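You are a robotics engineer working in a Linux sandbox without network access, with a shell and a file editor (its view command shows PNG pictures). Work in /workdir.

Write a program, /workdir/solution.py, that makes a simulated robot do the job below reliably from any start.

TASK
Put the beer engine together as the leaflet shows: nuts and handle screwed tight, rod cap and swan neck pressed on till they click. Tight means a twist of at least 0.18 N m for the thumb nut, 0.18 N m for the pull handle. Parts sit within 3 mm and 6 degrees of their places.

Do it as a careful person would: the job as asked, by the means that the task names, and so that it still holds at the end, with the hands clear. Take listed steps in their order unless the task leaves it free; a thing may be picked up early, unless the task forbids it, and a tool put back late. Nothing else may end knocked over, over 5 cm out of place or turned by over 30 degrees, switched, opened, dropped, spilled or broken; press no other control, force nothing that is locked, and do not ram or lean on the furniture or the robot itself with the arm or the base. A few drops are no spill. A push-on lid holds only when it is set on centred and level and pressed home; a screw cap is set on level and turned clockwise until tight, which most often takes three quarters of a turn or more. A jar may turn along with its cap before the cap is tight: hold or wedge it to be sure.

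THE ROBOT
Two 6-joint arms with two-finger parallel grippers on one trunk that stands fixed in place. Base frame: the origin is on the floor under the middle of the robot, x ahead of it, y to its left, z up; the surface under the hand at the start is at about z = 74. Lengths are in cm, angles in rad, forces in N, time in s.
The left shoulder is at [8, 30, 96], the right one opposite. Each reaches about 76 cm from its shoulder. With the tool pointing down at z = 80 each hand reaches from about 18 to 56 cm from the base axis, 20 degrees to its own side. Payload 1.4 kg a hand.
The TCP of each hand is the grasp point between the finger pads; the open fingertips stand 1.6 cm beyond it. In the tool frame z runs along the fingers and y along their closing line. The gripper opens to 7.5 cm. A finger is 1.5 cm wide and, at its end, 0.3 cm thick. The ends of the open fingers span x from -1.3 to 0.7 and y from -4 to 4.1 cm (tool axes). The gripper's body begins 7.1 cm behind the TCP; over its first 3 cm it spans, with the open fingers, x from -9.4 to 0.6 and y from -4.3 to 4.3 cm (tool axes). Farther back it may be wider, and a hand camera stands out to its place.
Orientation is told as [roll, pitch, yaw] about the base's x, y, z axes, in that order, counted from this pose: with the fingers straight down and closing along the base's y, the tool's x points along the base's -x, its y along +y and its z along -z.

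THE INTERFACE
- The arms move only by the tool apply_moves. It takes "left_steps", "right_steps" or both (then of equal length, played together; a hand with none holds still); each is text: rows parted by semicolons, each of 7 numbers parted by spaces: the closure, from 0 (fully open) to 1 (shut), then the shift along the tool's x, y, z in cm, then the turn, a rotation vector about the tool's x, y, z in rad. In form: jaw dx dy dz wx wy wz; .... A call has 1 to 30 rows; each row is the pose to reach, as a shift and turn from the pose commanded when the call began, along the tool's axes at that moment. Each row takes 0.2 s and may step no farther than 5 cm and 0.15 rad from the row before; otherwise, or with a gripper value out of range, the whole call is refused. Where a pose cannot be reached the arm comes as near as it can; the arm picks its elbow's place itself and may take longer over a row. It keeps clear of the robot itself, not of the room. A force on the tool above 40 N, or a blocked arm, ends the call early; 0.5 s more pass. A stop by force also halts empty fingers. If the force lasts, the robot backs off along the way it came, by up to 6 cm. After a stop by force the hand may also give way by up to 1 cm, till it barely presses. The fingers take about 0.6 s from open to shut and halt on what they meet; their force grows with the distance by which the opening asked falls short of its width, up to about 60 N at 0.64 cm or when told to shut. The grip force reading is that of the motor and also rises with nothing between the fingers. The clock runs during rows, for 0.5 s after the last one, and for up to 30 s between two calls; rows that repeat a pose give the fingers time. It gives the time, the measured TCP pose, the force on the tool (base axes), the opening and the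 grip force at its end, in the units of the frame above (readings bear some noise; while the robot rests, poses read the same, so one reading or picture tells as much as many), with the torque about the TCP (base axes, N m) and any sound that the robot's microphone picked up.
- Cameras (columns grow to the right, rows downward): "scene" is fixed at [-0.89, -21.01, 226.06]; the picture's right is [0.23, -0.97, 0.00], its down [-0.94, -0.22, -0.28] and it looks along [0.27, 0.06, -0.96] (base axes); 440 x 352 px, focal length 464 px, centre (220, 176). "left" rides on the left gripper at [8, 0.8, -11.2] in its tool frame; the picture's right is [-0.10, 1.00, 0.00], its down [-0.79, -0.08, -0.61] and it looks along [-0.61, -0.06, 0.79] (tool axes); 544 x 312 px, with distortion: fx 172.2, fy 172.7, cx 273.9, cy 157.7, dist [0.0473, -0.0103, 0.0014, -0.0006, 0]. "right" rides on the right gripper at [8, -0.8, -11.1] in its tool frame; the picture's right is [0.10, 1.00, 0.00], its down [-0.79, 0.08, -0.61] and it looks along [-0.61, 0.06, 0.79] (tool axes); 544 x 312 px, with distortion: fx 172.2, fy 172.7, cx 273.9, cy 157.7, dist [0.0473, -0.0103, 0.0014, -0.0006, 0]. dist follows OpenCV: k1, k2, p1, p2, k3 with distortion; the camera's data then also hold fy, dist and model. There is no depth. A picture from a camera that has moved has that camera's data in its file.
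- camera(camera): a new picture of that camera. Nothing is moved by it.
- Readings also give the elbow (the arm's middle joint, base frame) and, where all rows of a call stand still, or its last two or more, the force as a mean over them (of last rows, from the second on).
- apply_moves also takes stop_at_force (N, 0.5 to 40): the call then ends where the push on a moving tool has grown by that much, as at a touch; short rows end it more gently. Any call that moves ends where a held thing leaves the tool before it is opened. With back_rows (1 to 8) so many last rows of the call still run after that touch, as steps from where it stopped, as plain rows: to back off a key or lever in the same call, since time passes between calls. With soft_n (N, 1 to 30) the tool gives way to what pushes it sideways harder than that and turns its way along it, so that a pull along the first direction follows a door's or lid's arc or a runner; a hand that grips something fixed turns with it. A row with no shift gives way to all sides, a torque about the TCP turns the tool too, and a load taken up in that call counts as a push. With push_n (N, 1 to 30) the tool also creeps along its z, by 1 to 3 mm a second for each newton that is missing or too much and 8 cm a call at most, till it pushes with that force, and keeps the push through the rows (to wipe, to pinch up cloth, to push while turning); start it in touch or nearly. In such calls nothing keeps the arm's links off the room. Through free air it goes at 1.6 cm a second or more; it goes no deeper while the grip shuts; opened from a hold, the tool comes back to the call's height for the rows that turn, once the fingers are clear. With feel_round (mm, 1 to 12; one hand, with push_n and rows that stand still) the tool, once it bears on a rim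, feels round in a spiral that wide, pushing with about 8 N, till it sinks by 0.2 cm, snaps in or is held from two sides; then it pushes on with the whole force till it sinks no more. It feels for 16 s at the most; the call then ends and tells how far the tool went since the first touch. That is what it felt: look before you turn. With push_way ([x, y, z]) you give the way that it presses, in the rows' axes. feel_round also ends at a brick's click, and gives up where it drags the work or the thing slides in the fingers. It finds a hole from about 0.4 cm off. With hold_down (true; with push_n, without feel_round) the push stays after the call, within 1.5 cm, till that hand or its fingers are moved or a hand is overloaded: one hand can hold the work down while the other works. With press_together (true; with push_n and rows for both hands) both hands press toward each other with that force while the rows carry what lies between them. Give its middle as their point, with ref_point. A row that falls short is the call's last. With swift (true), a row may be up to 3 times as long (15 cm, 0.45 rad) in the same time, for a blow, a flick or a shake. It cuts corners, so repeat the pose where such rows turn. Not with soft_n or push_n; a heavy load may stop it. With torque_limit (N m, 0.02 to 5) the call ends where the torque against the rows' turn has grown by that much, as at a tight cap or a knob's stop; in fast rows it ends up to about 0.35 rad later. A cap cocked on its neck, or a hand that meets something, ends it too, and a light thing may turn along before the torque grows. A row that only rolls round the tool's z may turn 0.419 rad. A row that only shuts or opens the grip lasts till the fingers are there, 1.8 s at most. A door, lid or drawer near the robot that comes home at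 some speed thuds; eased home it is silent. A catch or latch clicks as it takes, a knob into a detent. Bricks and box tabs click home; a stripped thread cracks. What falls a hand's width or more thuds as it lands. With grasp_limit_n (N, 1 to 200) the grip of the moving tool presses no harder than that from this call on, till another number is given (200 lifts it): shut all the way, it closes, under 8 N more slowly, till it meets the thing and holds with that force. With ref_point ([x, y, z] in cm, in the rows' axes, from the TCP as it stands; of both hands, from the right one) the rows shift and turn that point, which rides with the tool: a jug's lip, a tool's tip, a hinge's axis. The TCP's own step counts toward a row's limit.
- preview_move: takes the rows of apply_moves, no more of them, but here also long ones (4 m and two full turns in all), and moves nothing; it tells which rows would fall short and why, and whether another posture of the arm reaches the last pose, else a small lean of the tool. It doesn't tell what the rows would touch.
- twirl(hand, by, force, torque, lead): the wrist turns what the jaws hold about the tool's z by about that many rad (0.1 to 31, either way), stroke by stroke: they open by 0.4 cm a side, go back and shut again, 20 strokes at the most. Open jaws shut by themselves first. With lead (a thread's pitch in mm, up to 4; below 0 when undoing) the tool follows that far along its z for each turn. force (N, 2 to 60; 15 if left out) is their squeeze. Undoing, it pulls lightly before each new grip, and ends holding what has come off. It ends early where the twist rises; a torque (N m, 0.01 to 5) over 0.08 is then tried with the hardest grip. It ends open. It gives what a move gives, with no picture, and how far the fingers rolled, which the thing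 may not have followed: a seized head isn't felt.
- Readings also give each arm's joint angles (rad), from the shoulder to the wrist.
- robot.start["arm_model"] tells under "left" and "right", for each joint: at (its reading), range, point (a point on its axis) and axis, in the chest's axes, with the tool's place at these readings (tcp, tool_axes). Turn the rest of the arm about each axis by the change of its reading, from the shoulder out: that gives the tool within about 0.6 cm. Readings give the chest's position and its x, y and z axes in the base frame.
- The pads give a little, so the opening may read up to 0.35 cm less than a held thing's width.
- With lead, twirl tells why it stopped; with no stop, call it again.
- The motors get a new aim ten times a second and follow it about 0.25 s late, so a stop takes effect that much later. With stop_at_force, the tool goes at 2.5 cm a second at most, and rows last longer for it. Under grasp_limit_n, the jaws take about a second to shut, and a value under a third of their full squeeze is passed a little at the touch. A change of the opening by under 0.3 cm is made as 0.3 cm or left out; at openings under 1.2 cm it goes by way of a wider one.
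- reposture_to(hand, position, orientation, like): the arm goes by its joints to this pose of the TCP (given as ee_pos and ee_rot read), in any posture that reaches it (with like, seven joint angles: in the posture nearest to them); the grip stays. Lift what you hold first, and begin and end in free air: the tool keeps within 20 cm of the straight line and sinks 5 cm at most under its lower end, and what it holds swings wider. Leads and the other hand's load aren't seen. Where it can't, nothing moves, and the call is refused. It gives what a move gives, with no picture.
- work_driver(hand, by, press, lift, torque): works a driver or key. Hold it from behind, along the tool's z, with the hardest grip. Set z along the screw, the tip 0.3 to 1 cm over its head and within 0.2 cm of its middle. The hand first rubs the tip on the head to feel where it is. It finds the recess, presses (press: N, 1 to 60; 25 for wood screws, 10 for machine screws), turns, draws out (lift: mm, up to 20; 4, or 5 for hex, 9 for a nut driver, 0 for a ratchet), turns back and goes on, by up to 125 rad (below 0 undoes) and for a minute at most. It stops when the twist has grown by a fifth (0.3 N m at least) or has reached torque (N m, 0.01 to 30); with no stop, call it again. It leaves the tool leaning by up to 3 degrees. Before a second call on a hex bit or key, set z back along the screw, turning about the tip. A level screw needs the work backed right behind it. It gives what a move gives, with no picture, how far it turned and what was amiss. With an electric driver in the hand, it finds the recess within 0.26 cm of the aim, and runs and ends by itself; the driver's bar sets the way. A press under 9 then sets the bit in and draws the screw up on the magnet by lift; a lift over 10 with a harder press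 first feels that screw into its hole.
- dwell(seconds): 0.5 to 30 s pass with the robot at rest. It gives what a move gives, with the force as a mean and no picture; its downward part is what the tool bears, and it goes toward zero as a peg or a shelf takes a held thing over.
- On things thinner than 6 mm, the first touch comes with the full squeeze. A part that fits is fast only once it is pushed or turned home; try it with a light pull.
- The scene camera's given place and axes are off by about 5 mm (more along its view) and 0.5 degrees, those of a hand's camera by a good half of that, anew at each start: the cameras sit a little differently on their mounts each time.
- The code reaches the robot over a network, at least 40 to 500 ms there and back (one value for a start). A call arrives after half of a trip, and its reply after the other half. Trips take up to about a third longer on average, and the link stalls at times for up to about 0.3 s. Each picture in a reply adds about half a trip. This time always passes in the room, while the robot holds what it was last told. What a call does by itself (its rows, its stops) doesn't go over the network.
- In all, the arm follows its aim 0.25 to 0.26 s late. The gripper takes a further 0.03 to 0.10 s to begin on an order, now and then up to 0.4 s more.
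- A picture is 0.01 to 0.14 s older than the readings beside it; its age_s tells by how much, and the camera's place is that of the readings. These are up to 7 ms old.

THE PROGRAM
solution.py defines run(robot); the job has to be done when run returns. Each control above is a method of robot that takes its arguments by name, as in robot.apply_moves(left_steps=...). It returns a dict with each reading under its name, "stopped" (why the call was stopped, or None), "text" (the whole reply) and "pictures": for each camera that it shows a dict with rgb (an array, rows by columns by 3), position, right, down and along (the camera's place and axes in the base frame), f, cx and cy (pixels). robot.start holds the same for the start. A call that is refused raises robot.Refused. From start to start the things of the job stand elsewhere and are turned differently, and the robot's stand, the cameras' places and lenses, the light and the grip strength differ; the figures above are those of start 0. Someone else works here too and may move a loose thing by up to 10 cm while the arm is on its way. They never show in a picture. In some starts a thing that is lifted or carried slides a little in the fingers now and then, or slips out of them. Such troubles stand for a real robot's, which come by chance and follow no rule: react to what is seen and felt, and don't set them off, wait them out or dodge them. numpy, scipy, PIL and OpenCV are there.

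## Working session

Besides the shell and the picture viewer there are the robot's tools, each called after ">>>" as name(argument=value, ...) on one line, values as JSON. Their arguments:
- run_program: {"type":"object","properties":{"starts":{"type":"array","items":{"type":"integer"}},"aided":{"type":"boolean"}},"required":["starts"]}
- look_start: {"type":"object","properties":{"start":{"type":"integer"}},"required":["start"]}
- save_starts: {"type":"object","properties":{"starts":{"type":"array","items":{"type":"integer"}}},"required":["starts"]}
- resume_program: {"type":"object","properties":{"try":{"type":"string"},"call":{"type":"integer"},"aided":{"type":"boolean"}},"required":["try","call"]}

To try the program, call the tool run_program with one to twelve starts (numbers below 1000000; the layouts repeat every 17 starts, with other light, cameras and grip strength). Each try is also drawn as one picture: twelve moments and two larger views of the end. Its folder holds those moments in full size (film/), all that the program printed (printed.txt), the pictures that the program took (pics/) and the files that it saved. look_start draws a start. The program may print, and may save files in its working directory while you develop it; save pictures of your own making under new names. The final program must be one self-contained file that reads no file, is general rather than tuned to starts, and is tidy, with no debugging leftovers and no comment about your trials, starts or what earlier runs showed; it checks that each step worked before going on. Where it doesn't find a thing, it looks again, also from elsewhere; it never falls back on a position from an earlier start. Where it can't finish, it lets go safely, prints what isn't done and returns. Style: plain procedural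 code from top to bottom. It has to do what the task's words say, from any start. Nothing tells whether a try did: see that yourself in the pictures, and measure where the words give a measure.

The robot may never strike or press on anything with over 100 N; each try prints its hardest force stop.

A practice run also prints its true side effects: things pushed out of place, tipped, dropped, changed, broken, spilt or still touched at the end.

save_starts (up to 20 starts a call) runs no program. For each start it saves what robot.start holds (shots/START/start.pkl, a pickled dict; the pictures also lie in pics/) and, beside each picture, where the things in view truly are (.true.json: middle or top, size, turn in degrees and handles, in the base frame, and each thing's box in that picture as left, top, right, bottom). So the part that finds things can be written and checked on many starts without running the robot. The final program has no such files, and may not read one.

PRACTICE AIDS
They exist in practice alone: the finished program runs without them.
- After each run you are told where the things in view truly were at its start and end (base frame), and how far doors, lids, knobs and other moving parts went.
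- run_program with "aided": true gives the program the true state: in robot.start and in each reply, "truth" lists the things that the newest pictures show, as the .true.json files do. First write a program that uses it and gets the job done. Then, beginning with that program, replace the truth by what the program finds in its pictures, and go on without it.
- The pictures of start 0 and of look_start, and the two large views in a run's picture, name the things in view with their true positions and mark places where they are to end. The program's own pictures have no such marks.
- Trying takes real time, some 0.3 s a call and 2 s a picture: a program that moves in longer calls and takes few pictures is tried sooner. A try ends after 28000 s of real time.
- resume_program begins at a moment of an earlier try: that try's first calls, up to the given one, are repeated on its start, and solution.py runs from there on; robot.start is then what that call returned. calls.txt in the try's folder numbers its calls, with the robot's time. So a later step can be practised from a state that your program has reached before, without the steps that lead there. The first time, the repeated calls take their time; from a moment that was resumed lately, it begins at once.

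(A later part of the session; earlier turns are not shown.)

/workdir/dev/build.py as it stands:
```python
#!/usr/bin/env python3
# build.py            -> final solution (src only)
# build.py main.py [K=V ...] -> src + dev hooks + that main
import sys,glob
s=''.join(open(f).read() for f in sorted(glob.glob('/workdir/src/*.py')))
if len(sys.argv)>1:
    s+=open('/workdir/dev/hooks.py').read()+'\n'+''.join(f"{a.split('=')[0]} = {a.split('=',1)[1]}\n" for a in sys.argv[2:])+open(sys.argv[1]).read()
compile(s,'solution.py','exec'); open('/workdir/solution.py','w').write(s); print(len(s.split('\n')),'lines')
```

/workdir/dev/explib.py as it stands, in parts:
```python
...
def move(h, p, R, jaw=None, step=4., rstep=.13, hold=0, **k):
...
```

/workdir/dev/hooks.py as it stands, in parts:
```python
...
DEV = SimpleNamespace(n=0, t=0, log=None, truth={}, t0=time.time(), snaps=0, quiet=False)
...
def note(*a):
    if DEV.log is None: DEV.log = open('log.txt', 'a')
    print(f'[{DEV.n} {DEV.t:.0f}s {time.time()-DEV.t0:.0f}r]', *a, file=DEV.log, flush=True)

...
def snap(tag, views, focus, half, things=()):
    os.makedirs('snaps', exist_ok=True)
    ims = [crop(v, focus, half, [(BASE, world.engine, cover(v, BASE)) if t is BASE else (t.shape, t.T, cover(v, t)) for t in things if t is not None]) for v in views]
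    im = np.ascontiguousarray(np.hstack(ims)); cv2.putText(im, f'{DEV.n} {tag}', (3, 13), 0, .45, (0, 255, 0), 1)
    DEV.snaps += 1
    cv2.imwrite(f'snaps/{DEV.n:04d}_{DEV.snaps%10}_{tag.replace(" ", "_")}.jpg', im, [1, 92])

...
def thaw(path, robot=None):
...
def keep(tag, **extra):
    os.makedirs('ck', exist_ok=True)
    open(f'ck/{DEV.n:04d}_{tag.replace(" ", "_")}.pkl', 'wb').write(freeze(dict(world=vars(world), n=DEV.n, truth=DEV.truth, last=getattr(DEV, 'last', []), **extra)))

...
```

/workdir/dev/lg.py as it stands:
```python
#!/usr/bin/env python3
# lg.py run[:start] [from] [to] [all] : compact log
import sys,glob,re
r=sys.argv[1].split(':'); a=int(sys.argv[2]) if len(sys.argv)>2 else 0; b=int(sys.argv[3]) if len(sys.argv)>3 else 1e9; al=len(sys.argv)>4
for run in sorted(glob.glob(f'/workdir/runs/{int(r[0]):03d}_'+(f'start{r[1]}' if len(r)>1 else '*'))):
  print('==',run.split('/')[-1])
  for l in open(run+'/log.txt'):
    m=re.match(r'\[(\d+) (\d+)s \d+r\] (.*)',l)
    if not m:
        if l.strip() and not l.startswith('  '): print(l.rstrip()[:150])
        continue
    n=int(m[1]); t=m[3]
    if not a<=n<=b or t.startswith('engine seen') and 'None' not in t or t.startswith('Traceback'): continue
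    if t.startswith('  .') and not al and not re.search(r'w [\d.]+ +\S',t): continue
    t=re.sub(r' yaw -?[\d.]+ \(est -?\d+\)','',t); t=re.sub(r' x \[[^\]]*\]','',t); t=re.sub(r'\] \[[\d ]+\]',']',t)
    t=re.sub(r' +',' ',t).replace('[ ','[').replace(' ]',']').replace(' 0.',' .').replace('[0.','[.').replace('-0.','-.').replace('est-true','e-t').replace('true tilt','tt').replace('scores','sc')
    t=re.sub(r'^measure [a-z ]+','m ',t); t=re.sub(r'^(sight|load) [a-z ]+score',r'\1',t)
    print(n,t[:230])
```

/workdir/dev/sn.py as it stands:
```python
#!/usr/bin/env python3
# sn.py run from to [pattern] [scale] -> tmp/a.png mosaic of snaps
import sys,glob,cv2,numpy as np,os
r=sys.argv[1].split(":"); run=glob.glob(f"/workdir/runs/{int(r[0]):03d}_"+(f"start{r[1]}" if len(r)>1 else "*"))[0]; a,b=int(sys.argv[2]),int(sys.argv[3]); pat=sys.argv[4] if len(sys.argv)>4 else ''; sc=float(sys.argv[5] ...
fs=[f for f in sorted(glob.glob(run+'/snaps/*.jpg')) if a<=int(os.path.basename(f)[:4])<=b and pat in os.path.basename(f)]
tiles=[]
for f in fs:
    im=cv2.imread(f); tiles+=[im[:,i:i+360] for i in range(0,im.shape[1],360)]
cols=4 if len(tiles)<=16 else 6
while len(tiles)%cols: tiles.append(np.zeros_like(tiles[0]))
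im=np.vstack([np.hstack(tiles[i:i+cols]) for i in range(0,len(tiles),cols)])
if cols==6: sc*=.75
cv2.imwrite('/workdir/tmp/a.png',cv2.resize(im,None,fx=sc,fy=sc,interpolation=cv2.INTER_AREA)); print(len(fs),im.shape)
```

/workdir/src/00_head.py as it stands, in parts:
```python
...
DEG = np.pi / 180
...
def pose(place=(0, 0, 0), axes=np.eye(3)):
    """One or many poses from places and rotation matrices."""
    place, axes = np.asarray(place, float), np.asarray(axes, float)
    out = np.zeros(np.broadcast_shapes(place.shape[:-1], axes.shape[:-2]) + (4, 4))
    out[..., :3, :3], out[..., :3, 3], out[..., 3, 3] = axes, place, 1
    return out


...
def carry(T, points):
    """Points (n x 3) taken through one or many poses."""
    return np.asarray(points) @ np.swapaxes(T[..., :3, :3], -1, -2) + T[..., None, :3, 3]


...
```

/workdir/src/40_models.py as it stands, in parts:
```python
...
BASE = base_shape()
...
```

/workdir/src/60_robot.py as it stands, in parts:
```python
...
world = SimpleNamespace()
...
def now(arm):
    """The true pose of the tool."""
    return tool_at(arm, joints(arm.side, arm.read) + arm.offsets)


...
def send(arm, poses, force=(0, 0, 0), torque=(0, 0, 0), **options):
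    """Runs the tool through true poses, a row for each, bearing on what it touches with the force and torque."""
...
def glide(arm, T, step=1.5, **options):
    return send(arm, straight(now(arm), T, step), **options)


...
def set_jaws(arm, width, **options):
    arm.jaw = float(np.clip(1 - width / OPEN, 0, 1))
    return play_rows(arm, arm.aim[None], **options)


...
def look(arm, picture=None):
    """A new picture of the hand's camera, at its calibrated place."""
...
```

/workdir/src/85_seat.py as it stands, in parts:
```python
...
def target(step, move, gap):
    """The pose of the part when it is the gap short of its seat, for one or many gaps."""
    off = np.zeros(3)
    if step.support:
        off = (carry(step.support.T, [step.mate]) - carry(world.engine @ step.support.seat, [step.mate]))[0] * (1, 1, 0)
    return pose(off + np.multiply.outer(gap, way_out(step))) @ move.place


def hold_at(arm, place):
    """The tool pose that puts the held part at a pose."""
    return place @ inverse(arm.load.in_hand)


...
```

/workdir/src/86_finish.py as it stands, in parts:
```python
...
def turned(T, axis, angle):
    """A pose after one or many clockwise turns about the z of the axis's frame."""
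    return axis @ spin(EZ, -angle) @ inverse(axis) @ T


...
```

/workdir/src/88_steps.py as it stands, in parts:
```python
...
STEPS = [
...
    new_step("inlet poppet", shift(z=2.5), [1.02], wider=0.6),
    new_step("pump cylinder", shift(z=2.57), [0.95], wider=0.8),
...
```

```bash
cd /workdir && cat > dev/m_exp.py <<'E'
exec(open('/workdir/dev/steps.py').read())
def tr(name):
    return [(t['centre'], t['yaw'], t['tilt'], t['foot_top_z']) for t in DEV.last if t['name'] == name]
def run(robot):
    try:
        d = thaw('/workdir/runs/029_start9/ck/0312_stroke.pkl', robot); part, move = d['part'], d['move']; arm = move.arm
        DEV.n = 317; step = STEPS[5]; step.support = None
        views = [look(a) for a in world.arms]; snap('end', views, carry(world.engine, [(0, 1, 11)])[0], 7, [BASE]); note(tr('cylinder head'), tr('thumb nut'))
        set_jaws(arm, 3.3); arm.load = None
        send(arm, turned(hold_at(SimpleNamespace(load=part), target(step, move, 0)), target(step, move, 0), np.array([15, 10]) * DEG))
        glide(arm, pose(move.back) @ now(arm), 1.0)
        views = [look(a) for a in world.arms]; snap('end', views, carry(world.engine, [(0, 1, 11)])[0], 7, [BASE]); note(tr('cylinder head'), tr('thumb nut'))
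        part.placed = True; part.T = world.engine @ step.seat; keep('done 5')
    except Exception:
        note(traceback.format_exc())
E
python3 dev/build.py dev/m_exp.py
```

```text
1779 lines
```

>>> resume_program(try="029_start9", call=317, aided=true)

```text
start 9: the program ran to its end; ended at 692 s after 7 calls; force stops 0; side effects: none; picture: runs/030_start9/film.png
truly, at the start (base frame, cm): inlet poppet middle [41.8, 34.7, 75.3], turned 56.0 degrees; sealing ring middle [54.5, -23.8, 77.0], turned -109.0 degrees; pump cylinder middle [45.7, 47.1, 77.7], turned -100.0 degrees; piston middle [35.9, 24.6, 80.0], turned -174.0 degrees; cylinder head middle [34.4, -21.4, 75.3], turned 64.0 degrees; gland bush middle [52.2, 8.4, 75.1], turned -81.0 degrees; rocker arm middle [32.6, -36.9, 76.6], turned 105.0 degrees; pivot pin middle [50.8, -31.0, 76.8], turned -109.0 degrees; drip catcher middle [44.6, 11.4, 75.0], turned 104.0 degrees; pump clip middle [61.0, -53.8, 78.2], turned -145.0 degrees; thumb nut middle [75.2, -20.8, 74.8], turned -41.0 degrees; thumb nut middle [47.8, -10.6, 74.8], turned -122.0 degrees; rod cap middle [39.2, 1.9, 74.9], turned -37.0 degrees; swan neck middle [63.2, 30.1, 82.6], turned -85.0 degrees; pull handle middle [51.9, -37.7, 85.5], turned -109.0 degrees; parts block middle [59.0, 32.8, 75.0], turned -85.0 degrees
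truly, at the end (base frame, cm): pump cylinder middle [62.0, -2.5, 80.4], turned -108.0 degrees; piston middle [62.1, -2.5, 83.8], turned 96.0 degrees; cylinder head middle [62.1, -1.0, 85.3], turned -90.0 degrees; gland bush middle [52.2, 8.4, 75.1], turned -81.0 degrees; rocker arm middle [32.6, -36.9, 76.6], turned 105.0 degrees; pivot pin middle [50.8, -31.0, 76.8], turned -109.0 degrees; drip catcher middle [44.6, 11.4, 75.0], turned 104.0 degrees; pump clip middle [61.0, -53.8, 78.2], turned -145.0 degrees; thumb nut middle [66.3, -2.5, 86.1], turned 36.0 degrees; swan neck middle [63.2, 30.1, 82.6], turned -85.0 degrees; pull handle middle [51.9, -37.7, 85.5], turned -109.0 degrees; leaflet middle [81.7, 16.6, 87.3], turned -95.0 degrees; parts block middle [59.0, 32.8, 75.0], turned -85.0 degrees; peg board middle [52.4, -29.9, 75.7], turned -109.0 degrees
```

```bash
cd /workdir; python3 dev/lg.py 30 0 999 all | cut -c1-230; python3 dev/sn.py 30 0 999
```

```text
== 030_start9
319 [([62.1, -1.0, 85.3], -90.0, 6, [83.4, 87.2])] [([66.3, -2.5, 86.1], 36.0, 0, [85.3, 86.9])]
320  . r 1 at [-.28 3.51 13.54] F [-3 -3 0] w 3.31 
321  . r 2 at [.07 3.61 13.29] F [-5 -4 0] w 3.31 
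322  . r 4 at [.65 .87 15.24] F [7 3 0] w 3.31 
324 [([62.1, -1.0, 85.3], -90.0, 7, [83.4, 87.3])] [([66.3, -2.5, 86.1], 36.0, 0, [85.3, 86.9])]
2 (360, 1440, 3)
```

View /workdir/tmp/a.png

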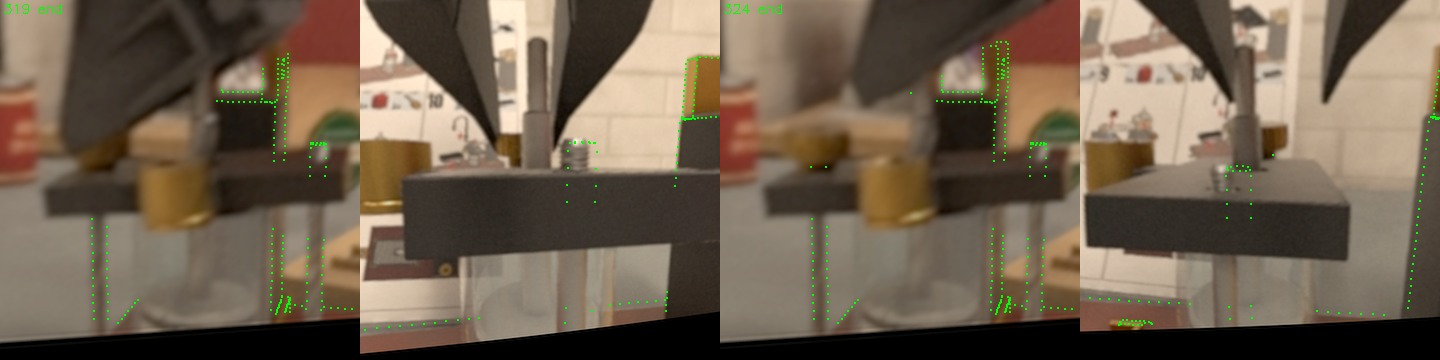

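```bash
cd /workdir && wc -l src/*.py dev/*.py
```

```text
    87 src/00_head.py
   151 src/10_shapes.py
    36 src/20_arm.py
   169 src/30_vision.py
   153 src/40_models.py
   113 src/50_hand.py
   163 src/60_robot.py
   324 src/70_plan.py
    83 src/75_calibrate.py
   126 src/80_handle.py
   120 src/85_seat.py
    28 src/86_finish.py
    36 src/88_steps.py
     8 dev/build.py
    95 dev/cal.py
    45 dev/crude.py
    17 dev/dim_models.py
    43 dev/dims.py
    27 dev/e1.py
    11 dev/ed.py
    38 dev/explib.py
    32 dev/feas.py
   173 dev/hooks.py
    16 dev/kin.py
    29 dev/ld.py
    18 dev/lg.py
    11 dev/lib.py
    15 dev/m_exp.py
    10 dev/m_run.py
    25 dev/off.py
    16 dev/pc.py
    13 dev/sn.py
    66 dev/steps.py
    19 dev/v.py
   153 dev/vision_old.py
  2469 total
```

```bash
cd /workdir && cat src/60_robot.py src/80_handle.py
```

```text
# ---------------------------------------------------------------- the robot

STIFFNESS = np.array([350, 330, 300, 12, 12, 12])
world = SimpleNamespace()


class Trouble(Exception):
    """A step did not go as planned."""


def new_arm(side, start):
    """An arm's record. Its true joints are the read ones plus offsets, and its true base is the stand."""
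    read = read_pose(start, side)
    told = inverse(read) @ prepare(start["pictures"][side]).T
    return SimpleNamespace(side=side, read=read, home=read, aim=read, lag=np.zeros(6), jaw=0.0, width=OPEN, load=None, synced=9,
                           told=told, mount=told, offsets=np.zeros(6), base=np.eye(4), stand=np.eye(4),
                           balls=hand_balls(told))


def read_pose(reply, side):
    return pose(reply[side + "_ee_pos"], Rotation.from_euler("xyz", reply[side + "_ee_rot"]).as_matrix() @ DOWN)


def other(arm):
    return world.arms[arm.side == "left"]


def angles(arm, T):
    """The true joint angles that put the tool at true poses."""
    return joints(arm.side, inverse(arm.stand) @ T)


def tool_at(arm, q):
    return arm.stand @ links(arm.side, q)[-1]


def now(arm):
    """The true pose of the tool."""
    return tool_at(arm, joints(arm.side, arm.read) + arm.offsets)


def slack(arm, q):
    """How far true joint angles are from the ends of their ranges; negative out of reach."""
    q = q - arm.offsets
    return np.nan_to_num(np.minimum(q - LOWEST, HIGHEST - q).min(-1), nan=-1)


def miss(A, B):
    """The shift and turn, in base axes, that take the pose A to B."""
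    return np.r_[B[:3, 3] - A[:3, 3], Rotation.from_matrix(B[:3, :3] @ A[:3, :3].T).as_rotvec()]


def call(name, **arguments):
    try:
        reply = getattr(world.robot, name)(**arguments)
    except world.robot.Refused as refusal:
        raise Trouble(f"the robot refused: {refusal}")
    for arm in world.arms:
        if arm.side + "_ee_pos" in reply:
            arm.read, arm.width = read_pose(reply, arm.side), reply[arm.side + "_width"]
            arm.force, arm.torque = np.array(reply[arm.side + "_force"]), np.array(reply[arm.side + "_torque"])
    return reply


def play_rows(arm, aims, jaws=None, **options):
    """Runs the commanded pose through the aims, and the jaws through their closures if given; gives the last reply."""
    chain = np.concatenate([arm.aim[None], aims])
    steps = untwist(inverse(chain[:-1]) @ chain[1:])
    counts = np.maximum(length(steps[:, :3]) / 4.9, length(steps[:, 3:]) / 0.147).astype(int) + 1
    aims = np.concatenate([between(A, B, np.arange(1, n + 1) / n) for A, B, n in zip(chain, chain[1:], counts)])
    jaws = np.repeat(np.broadcast_to(arm.jaw if jaws is None else jaws, len(counts)), counts)
    for batch in np.array_split(np.arange(len(aims)), (len(aims) + 29) // 30):
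        rows = np.column_stack([jaws[batch], untwist(inverse(arm.aim) @ aims[batch])])
        text = "; ".join(" ".join(f"{v:.5f}" for v in row) for row in rows)
        reply = call("apply_moves", **{arm.side + "_steps": text}, **options)
        arm.aim, arm.jaw = aims[batch[-1]], jaws[batch[-1]]
        if reply["stopped"] or "out of reach" in reply["text"]:
            arm.aim, arm.lag, arm.synced = arm.read, np.zeros(6), 0
            break
    return reply


def wind_up(arm, q, force, torque):
    """How far the soft joints must be told beyond their angles to give a force and a torque at the tool."""
    frames = links(arm.side, q)
    axes = np.stack([frame[:, :3, :3] @ axis for frame, axis in zip(frames, JOINT_AXES)], 1)
    levers = (frames[-1][:, None, :3, 3] - np.stack([frame[:, :3, 3] for frame in frames[:-1]], 1)) / 100
    wrench = np.cross(levers, np.reshape(force, (-1, 1, 3))) + np.reshape(torque, (-1, 1, 3))
    return np.sum(axes * wrench, -1) / STIFFNESS


def softness(arm, way):
    """How far the joints let the tool fall short for each newton that it pushes along the way."""
    q = angles(arm, now(arm))[None]
    return (tool_at(arm, q + wind_up(arm, q, way, 0 * way)) - tool_at(arm, q))[0, :3, 3] @ way


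def send(arm, poses, force=(0, 0, 0), torque=(0, 0, 0), **options):
    """Runs the tool through true poses, a row for each, bearing on what it touches with the force and torque."""
    q = angles(arm, np.reshape(poses, (-1, 4, 4))) - arm.offsets
    if np.isnan(q).any():
        raise Trouble(f"the {arm.side} arm cannot reach")
    q += wind_up(arm, q, force, torque)
    aims = links(arm.side, q)[-1]
    return play_rows(arm, pose(aims[:, :3, 3] + arm.lag[:3], turn(arm.lag[3:]) @ aims[:, :3, :3]), **options)


def resync(arm):
    """With the tool at rest in free air, learns anew where the robot was told to go after a stop."""
    if arm.synced < 4:
        arm.synced += 1
        arm.aim = between(arm.aim, arm.read, 1 / arm.synced)


def straight(A, B, step):
    """Poses on the straight way from A to B, at most the step apart."""
    way = miss(A, B)
    n = int(max(length(way[:3]), 15 * length(way[3:])) / step) + 1
    return between(A, B, np.arange(1, n + 1) / n)


def glide(arm, T, step=1.5, **options):
    return send(arm, straight(now(arm), T, step), **options)


def learn_lag(arm, T, gain):
    """Notes by how much the tool came to rest off the pose, to make up for it in the moves that follow."""
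    most = np.repeat([1.2, 0.04], 3)
    arm.lag = np.clip(arm.lag + gain * miss(now(arm), T), -most, most)


def settle(arm, T, within=0.06, rounds=2):
    """Takes up the joints' friction and sag until the readings put the tool at the pose."""
    for _ in range(rounds):
        error = miss(now(arm), T)
        if length(error[:3]) < within and length(error[3:]) < within / 8:
            break
        learn_lag(arm, T, 0.7)
        send(arm, T)


def set_jaws(arm, width, **options):
    arm.jaw = float(np.clip(1 - width / OPEN, 0, 1))
    return play_rows(arm, arm.aim[None], **options)


def arm_body(arm, T=None):
    """The solids of a hand and of its arm, with the tool at T or where it stands."""
    T = now(arm) if T is None else T
    limbs = [s for c, r in zip(*limb_balls(arm, angles(arm, T))) for s in disc(r, -0.8 * r, 0.8 * r, BLACK, pose(c))]
    return [(shape([], unseen=hand_solids(arm.width, arm.mount)), T), (shape([], unseen=limbs), np.eye(4))]


def look(arm, picture=None):
    """A new picture of the hand's camera, at its calibrated place."""
    view = prepare(picture or call("camera", camera=arm.side)["pictures"][arm.side])
    arm.read = view.read = view.T @ inverse(arm.told)
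    view.arm, view.tool = arm, now(arm)
    view.T = view.tool @ arm.mount
    view.hands = arm_body(arm)[:1] + arm_body(other(arm))
    return view


# ---------------------------------------------------------------- taking and carrying parts

CAMERA_PLAY = np.array([0.12, 0.12, 0.12, 0.004, 0.004, 0.004])
IN_HAND_PLAY = np.array([0.15, 0.04, 0.15, 0.015, 0.05, 0.015])
SEATED_PLAY = np.array([0.08, 0.08, 0.08, 0.006, 0.006, 0.015])


def centre_of(part):
    return pose(carry(part.T, [part.kind.middle])[0])


def sight(view, part, play):
    """Finds a resting part near where it is thought to be. A small miss is mostly the arm's own."""
    found = fit([(view, cover(view, part))], part.shape, part.T, centre_of(part), play, 5, True)
    back = pose((carry(part.T, [part.kind.middle]) - carry(found.T, [part.kind.middle]))[0] * (0.7, 0.7, 1))
    part.T, view.T, view.arm.stand = back @ found.T, back @ view.T, back @ view.arm.stand
    return found


def take(part, move):
    """Looks at a part, grips it as planned and lifts it."""
    arm, wide = move.arm, min(move.width + 1.4, OPEN)
    arm.stand, relative = arm.base, inverse(part.T) @ move.take
    before = pose(move.approach) @ move.take
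    above = pose([(*(back * move.approach[:2]), up) for up in (7, 5, 3, 0) for back in (0, 0.6, 1.2)]) @ before
    travel(arm, above[np.argmax(ease(arm, above, wide, obstacles(), 1.5) > 0.5)], wide)
    lean = 0.025 if part.sunk else 0.008
    found = sight(look(arm), part, (0.7, 0.7, 0.3, lean, lean, 0.1))
    travel(arm, pose(move.approach) @ part.T @ relative)
    found = sight(look(arm), part, np.hstack([found.play, 0.06 * np.eye(6, 3)]))
    close = pose(0.2 * move.approach) @ part.T @ relative
    glide(arm, close, 0.9)
    learn_lag(arm, close, 0.7)
    sight(look(arm), part, np.hstack([found.play, 0.04 * np.eye(6, 3)]))
    goal = part.T @ relative
    glide(arm, goal, 0.3)
    settle(arm, goal, 0.15, 1)
    set_jaws(arm, 0, grasp_limit_n=part.kind.squeeze)
    if not -0.45 < arm.width - move.width < 0.25:
        raise Trouble(f"the hand shut to {arm.width} cm on the {part.name}")
    arm.load, part.in_hand = part, inverse(move.G)
    glide(arm, pose(move.lift) @ goal, 1.2)
    part.sunk = 0


def check_load(arm, view):
    """Finds how the part truly sits in the hand."""
    part = arm.load
    found = fit([(view, cover(view, part))], part.shape, view.tool @ part.in_hand, view.tool, IN_HAND_PLAY, 4, True)
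    part.in_hand = inverse(view.tool) @ found.T
    return found


def locate(view, play):
    """Corrects where a view was taken from by the engine in it; without play, as a new sighting."""
    if play is None:
        camera = sight_engine(view)
    else:
        found = fit([(view, cover(view, BASE))], BASE, world.engine, pose(view.tool[:3, 3]), play, 3)
        camera = world.engine @ inverse(found.T) @ view.T if found.score > 0.25 else None
    if camera is not None:
        view.T, view.tool = camera, camera @ inverse(view.arm.mount)
        view.hands[0] = view.hands[0][0], view.tool


def measure(arm, support=None, afresh=False, bearing=False):
    """Finds both hands, the held part and what it is to sit on, all against the engine, in two new pictures.

    A hand that bears on something bends away from its readings, so its calibration stays as it is.
    """
    part, views = arm.load, [look(arm), look(other(arm))]
    locate(views[0], None if afresh else CAMERA_PLAY * (1, 1, 2.5 if bearing else 1, 1, 1, 1))
    if afresh:
        locate(views[1], None)
    views[1].hands[1] = views[0].hands[0]
    part.T = fit([(view, cover(view, part)) for view in views], part.shape, views[0].tool @ part.in_hand, views[0].tool,
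                 IN_HAND_PLAY * (2.2 if afresh else 1.5 if bearing else 0.7), 4, True).T
    frame = pose(part.T[:3, 3])

    def play(slot, T, doubt):
        out = np.zeros((6, 28))
        out[:, 6 * slot:6 * slot + 6] = untwist(inverse(frame) @ moved(frame, T, 1e-3 * np.diag(doubt))).T / 1e-3
        return out

    cameras = [play(slot, view.tool, 0.5 * CAMERA_PLAY) for slot, view in enumerate(views)]
    bodies = [(part, cameras[0] + play(2, views[0].tool, 0.6 * IN_HAND_PLAY))]
    if support:
        bodies.append((support, play(3, centre_of(support), SEATED_PLAY)))
    pairs, columns = [], iter(np.eye(28)[24:])
    for view, camera in zip(views, cameras):
        pairs.append((view, cover(view, BASE), BASE, world.engine, -camera))
        pairs += [(view, cover(view, thing), thing.shape, thing.T,
                   own - camera + np.outer(ray_play(view, thing.shape, thing.T, frame), next(columns)))
                  for thing, own in bodies]
    found = refine(pairs, frame, np.zeros(28), (2.5, 1.6, 1.4))
    for view, camera in zip(views, cameras):
        view.tool = moved(view.tool, frame, camera @ found.x)
        view.T = view.tool @ view.arm.mount
        if not bearing:
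            view.arm.stand = view.tool @ inverse(now(view.arm)) @ view.arm.stand
    for thing, own in bodies:
        thing.T = moved(thing.T, frame, own @ found.x)
    part.in_hand = inverse(views[0].tool) @ part.T
    found.views = views
    return found


def put_down(part, move):
    """Sets the held part on the table and lets go."""
    arm = move.arm
    check_load(arm, look(arm))
    goal = move.place @ inverse(part.in_hand)
    travel(arm, shift(z=2) @ goal)
    glide(arm, shift(z=0.5) @ goal)
    settle(arm, shift(z=0.5) @ goal, 0.12, 1)
    glide(arm, shift(z=-0.1) @ goal, 0.3)
    let_go(arm, move, 1.2)
    part.T = move.place


def let_go(arm, move, wider):
    arm.load = None
    set_jaws(arm, min(move.width + wider, OPEN))
    glide(arm, pose(move.back) @ now(arm), 1.0)
```

```bash
cd /workdir && cat src/85_seat.py src/86_finish.py src/88_steps.py dev/steps.py dev/m_run.py
```

```text
# ---------------------------------------------------------------- seating parts

def target(step, move, gap):
    """The pose of the part when it is the gap short of its seat, for one or many gaps."""
    off = np.zeros(3)
    if step.support:
        off = (carry(step.support.T, [step.mate]) - carry(world.engine @ step.support.seat, [step.mate]))[0] * (1, 1, 0)
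    return pose(off + np.multiply.outer(gap, way_out(step))) @ move.place


def hold_at(arm, place):
    """The tool pose that puts the held part at a pose."""
    return place @ inverse(arm.load.in_hand)


def gap_of(step, move, T=None):
    """How far a pose of the part is from the seat; without a pose, by the arm's readings."""
    T = now(move.arm) @ move.arm.load.in_hand if T is None else T
    return (T - move.place)[:3, 3] @ way_out(step)


def choose_stand(part, step, move):
    """Picks how the hand will stand at the seat, by how the part truly sits in it."""
    score, tools, backs = seat_stands(move.arm, part, step, inverse(part.in_hand)[None], np.array([move.width]))
    if score.max() <= 0:
        raise Trouble(f"the {part.name} sits badly in the hand")
    move.place, move.back = tools[score.argmax(), 0] @ part.in_hand, backs[score.argmax(), 0]


def bring(part, step, move):
    """Carries the part to before its seat and posts the other hand as a watcher."""
    arm, first = move.arm, step.entries[0]
    check_load(arm, look(arm))
    arm.stand = arm.base
    choose_stand(part, step, move)
    places = target(step, move, [first, 0, first + 1.5])
    tools = hold_at(arm, places)
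    travel(arm, tools[2])
    swept = [turned(tools[1], places[1], angle) for angle in np.arange(1, step.sweep, 5) * 5 * DEG]
    post_watcher(other(arm), part, places[:2], [*tools, pose(move.back) @ tools[1], *swept])
    measure(arm, step.support, afresh=True)


def line_up(step, move, gap, within=0.12, rounds=3):
    """Brings the held part straight before its seat, by what both cameras show.

    It always comes in along the way to the seat, so that the joints' friction acts as it will further on.
    """
    arm = move.arm
    for gain in (0.9, 0.6, 0.6, 0.6)[:rounds]:
        goals = hold_at(arm, target(step, move, gap + np.array([0.4, 0.25, 0.1, 0])))
        send(arm, np.concatenate([straight(now(arm), goals[0], 0.8), goals]))
        learn_lag(arm, goals[-1], gain)
        measure(arm, step.support)
        error = miss(arm.load.T, target(step, move, gap))
        if length(np.cross(error[:3], way_out(step))) < within and length(error[3:]) < 0.025:
            return


def advance(step, move, gap, most, aside=(0, 0, 0)):
    """Moves the held part along its way until the readings put it at the gap, or the most force does not move it."""
    arm, way = move.arm, -way_out(step)
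    soft, force, here = softness(arm, way), 0, gap_of(step, move)
    told, bearing = here, 0
    while here > gap + 0.08:
        goal = max(here - min(0.7, most * soft), gap)
        limit = most - (here - goal) / soft
        force, rows = min(force, limit), int(abs(told - goal) / 0.16) + 2
        send(arm, hold_at(arm, pose(aside) @ target(step, move, np.linspace(told, goal, rows)[1:])),
             np.outer(np.linspace(bearing, force, rows)[1:], way))
        gone, here, told, bearing = here - gap_of(step, move), gap_of(step, move), goal, force
        if gone < 0.1 and force > limit - 1:
            return
        force = max(force + 0.8 * (here - goal) / soft + 2.5 * (gone < 0.05), 0)


def seen_gap(part, step, move):
    measure(move.arm, step.support, bearing=True)
    return gap_of(step, move, part.T)


def enter(part, step, move, entry):
    """Tries with light touches until the part has found the hole or peg that it meets at this gap."""
    line_up(step, move, entry + 0.3)
    for attempt in range(8):
        aside = np.cross(world.chance.normal(0, min(0.03 * attempt, 0.12), 3), way_out(step))
        advance(step, move, entry - 0.6, 7, aside)
        gap = seen_gap(part, step, move)
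        if gap < max(entry - 0.25, step.home):
            return gap
        line_up(step, move, entry + 0.3, rounds=2)
    raise Trouble(f"the {part.name} does not find its way in")


def insert(part, step, move):
    """Leads the part past each place where it has to enter, and on till it is home; gives the gap that is left."""
    gap = enter(part, step, move, step.entries[0])
    for entry in step.entries[1:]:
        advance(step, move, entry + 0.7, 10)
        gap = enter(part, step, move, entry)
    for most in (10, 18, 26):
        if gap > step.home:
            advance(step, move, gap_of(step, move) - gap - 0.15, most)
            gap = seen_gap(part, step, move)
    if gap > step.home:
        raise Trouble(f"the {part.name} does not go home")
    return gap


def check_seat(part, step):
    """Finds a part that was let go at its seat with both cameras; gives how far it is off."""
    views = [look(arm) for arm in world.arms]
    for view in views:
        locate(view, CAMERA_PLAY)
    found = fit([(view, cover(view, part)) for view in views], part.shape, part.T, centre_of(part),
                (0.12, 0.12, 0.25, 0.04, 0.04, 0.03), 5, True)
    part.T, found.views = found.T, views
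    return found


# ---------------------------------------------------------------- making parts fast

def hook(part, step, move):
    """Draws the ring's low side against the boss, so that the high side drops past the boss's rim."""
    toward_low = unit(move.place[:3, 2] * (1, 1, 0))
    glide(move.arm, hold_at(move.arm, pose(-0.3 * toward_low) @ move.place), 0.1)


def turned(T, axis, angle):
    """A pose after one or many clockwise turns about the z of the axis's frame."""
    return axis @ spin(EZ, -angle) @ inverse(axis) @ T


def press(part, step, move):
    """Presses the held part on, ever harder, until it clicks."""
    arm, way = move.arm, -way_out(step)
    goal = hold_at(arm, target(step, move, gap_of(step, move)))
    for force in range(8, 36, 3):
        reply = send(arm, [goal] * 2, force * way)
        if "click" in reply["text"]:
            return
    raise Trouble(f"the {part.name} does not click")


def screw(part, step, move):
    pass


# ---------------------------------------------------------------- the leaflet's steps

def new_step(name, seat, entries, home=0.25, finish=None, wider=0.7, on=None, mate=None, leans=np.eye(4)[None], sweep=1):
    """A step puts a part on its seat, a pose in the engine frame, coming in along the seat's z.

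    Entries are the distances from the seat at which it has to find a hole or a peg, and it is home when
    it is that near. Where it goes onto another part, the mate is the point of that part which it meets.
    """
    return SimpleNamespace(name=name, seat=seat, entries=entries, home=home, finish=finish, wider=wider, on=on, mate=mate,
                           leans=leans, sweep=sweep)


def hinged(*degrees):
    """Leans about a part's near edge."""
    return shift(y=-2.8) @ spin(EX, np.array(degrees) * DEG) @ shift(y=2.8)


STEPS = [
    new_step("sealing ring", shift(z=3.6), [0.45], finish=hook, wider=0.6, leans=ROUND[::4] @ shift(y=-0.2) @ spin(EX, 10 * DEG)),
    new_step("inlet poppet", shift(z=2.5), [1.02], wider=0.6),
    new_step("pump cylinder", shift(z=2.57), [0.95], wider=0.8),
    new_step("piston", shift(z=3.72), [6.35], 0.35, wider=0.8, on="pump cylinder", mate=(0, 0, 7.5)),
    new_step("cylinder head", shift(z=9.67), [6.05, 2.54], wider=0.8),
    new_step("thumb nut", shift(0, STUD, 11.17), [1.44], 1.7, screw, sweep=16),
    new_step("thumb nut", shift(0, -STUD, 11.17), [1.44], 1.7, screw, sweep=16),
    new_step("gland bush", shift(z=10.19), [5.53, 3.22, 0.98], on="piston", mate=(0, 0, 11)),
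    new_step("rocker arm", shift(POST, 0, 13.4), [2.48]),
    new_step("rod cap", shift(z=14.3), [1.42], 1.0, press, on="piston", mate=(0, 0, 11.9)),
    new_step("pivot pin", shift(POST, 2.39, 14.74) @ SIDEWAYS, [4.35]),
    new_step("drip catcher", shift(TRAY, 0, 2.07), [0.62], leans=hinged(0, 5, 10, 15, 20)),
    new_step("swan neck", shift(OUTLET, 0, 10.45), [1.8], 1.0, press, wider=0.8, on="cylinder head", mate=(OUTLET, 0, 2.5)),
    new_step("pump clip", shift(POST, 0, 15.75), [2.8, 1.15], on="rocker arm", mate=(0, 0, 3.5), leans=hinged(0, 5, 10)),
    new_step("pull handle", shift(POST, 0, 16.9), [1.65], 1.9, screw, on="rocker arm", mate=(0, 0, 5), sweep=16),
]
import glob
def dev_begin(robot, layout):
    world.robot = robot
    world.arms = [new_arm(side, robot.start) for side in ('left', 'right')]
    world.engine = world.guess = pose((*BOSS[layout], 74)) @ spin(EZ, -90 * DEG)
    world.errors, world.doubt, world.sightings = np.zeros(36), np.eye(36), {}
    world.things = [SimpleNamespace(name='unknown', placed=False, shape=shape([], unseen=box(15, 100, -90, 90, 74, 96, GLASS) + box(66, 100, -90, 90, 74, 101, GLASS)), T=np.eye(4))]
    keep_truth(robot.start); world.chance = np.random.default_rng(0)
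    views = []
    for arm in world.arms:
        first = look(arm, robot.start['pictures'][arm.side])
        mine = engine_views(arm, 4, (24, 30, 37), (30, 42, 55, 68))
        find_mount(arm, [first] + mine)
        park(arm)
        views += mine + [look(arm)]
    for v in views * 2:
        sight_engine(v); calibrate()
    world.things = things_of([t for ts in DEV.truth.values() for t in ts])
    for arm in world.arms:
        for v in engine_views(arm, 3, (22, 30, 40), (10, 20)):
            sight_engine(v); calibrate()
        park(arm)
    note('calibrated', len(world.sightings), 'engine', world.engine[:3, 3], np.degrees(heading(world.engine)), [(np.degrees(a.offsets), a.base[:3, 3]) for a in world.arms])
    keep('calibrated')

def dev_pick(k):
    step = STEPS[k]
    step.support = next((t for t in world.things if t.name == step.on), None)
    part = [t for t in world.things if t.name == step.name and not t.placed][0]
    calibrate(); part.seat = step.seat
    for kind in KINDS.values(): kind.grips = {}
    while True:
        for a in world.arms: a.stand = a.base
        move = plan_move(part, step)
        take(part, move)
        if move.final: break
        put_down(part, move)
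    return part, step, move

def dev_step(k, d=None, stop=None):
    step = STEPS[k]; step.support = next((t for t in world.things if t.name == step.on), None)
    if d and 'move' in d: part, move = d['part'], d['move']
    else:
        part, step, move = dev_pick(k)
        bring(part, step, move)
        keep(f'brought {k}', part=part, move=move)
    if k < 0: pass
    else:
        if d and 'gap' in d: gap = d['gap']
        else:
            gap = insert(part, step, move); note('SEATED', part.name, round(gap, 2), eng(part.T))
            keep(f'seated {k}', part=part, move=move, gap=gap)
        if step.finish: step.finish(part, step, move)
        else: glide(move.arm, hold_at(move.arm, target(step, move, gap)))
    if move.arm.load: let_go(move.arm, move, step.wider)
    part.placed = True
    if k == 0: part.T = world.engine @ shift(z=2.07)
    check_seat(part, step)
    keep(f'done {k}')

def dev_at(robot, run, n, k):
    """world as of the measure at call n, with the move of step k"""
    m = thaw(sorted(glob.glob(f'/workdir/runs/{run}/ck/*_brought_{k}.pkl'))[-1], robot)['move']
    d = thaw(sorted(glob.glob(f'/workdir/runs/{run}/ck/{n:04d}_*.pkl'))[0], robot)
    m.arm = world.arms[m.arm.side == 'right']; step = STEPS[k]; step.support = next((t for t in world.things if t.name == step.on), None)
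    return d['part'], step, m
exec(open('/workdir/dev/steps.py').read())
def run(robot):
    try:
        d = None
        if RESUME: d = thaw(glob.glob('/workdir/runs/' + RESUME)[0], robot)
        else: dev_begin(robot, int(os.getcwd().split("start")[-1]) % 17)
        for k in range(FIRST, LAST + 1):
            dev_step(k, d); d = None
    except Exception:
        note(traceback.format_exc()); print(traceback.format_exc()[-300:])
```

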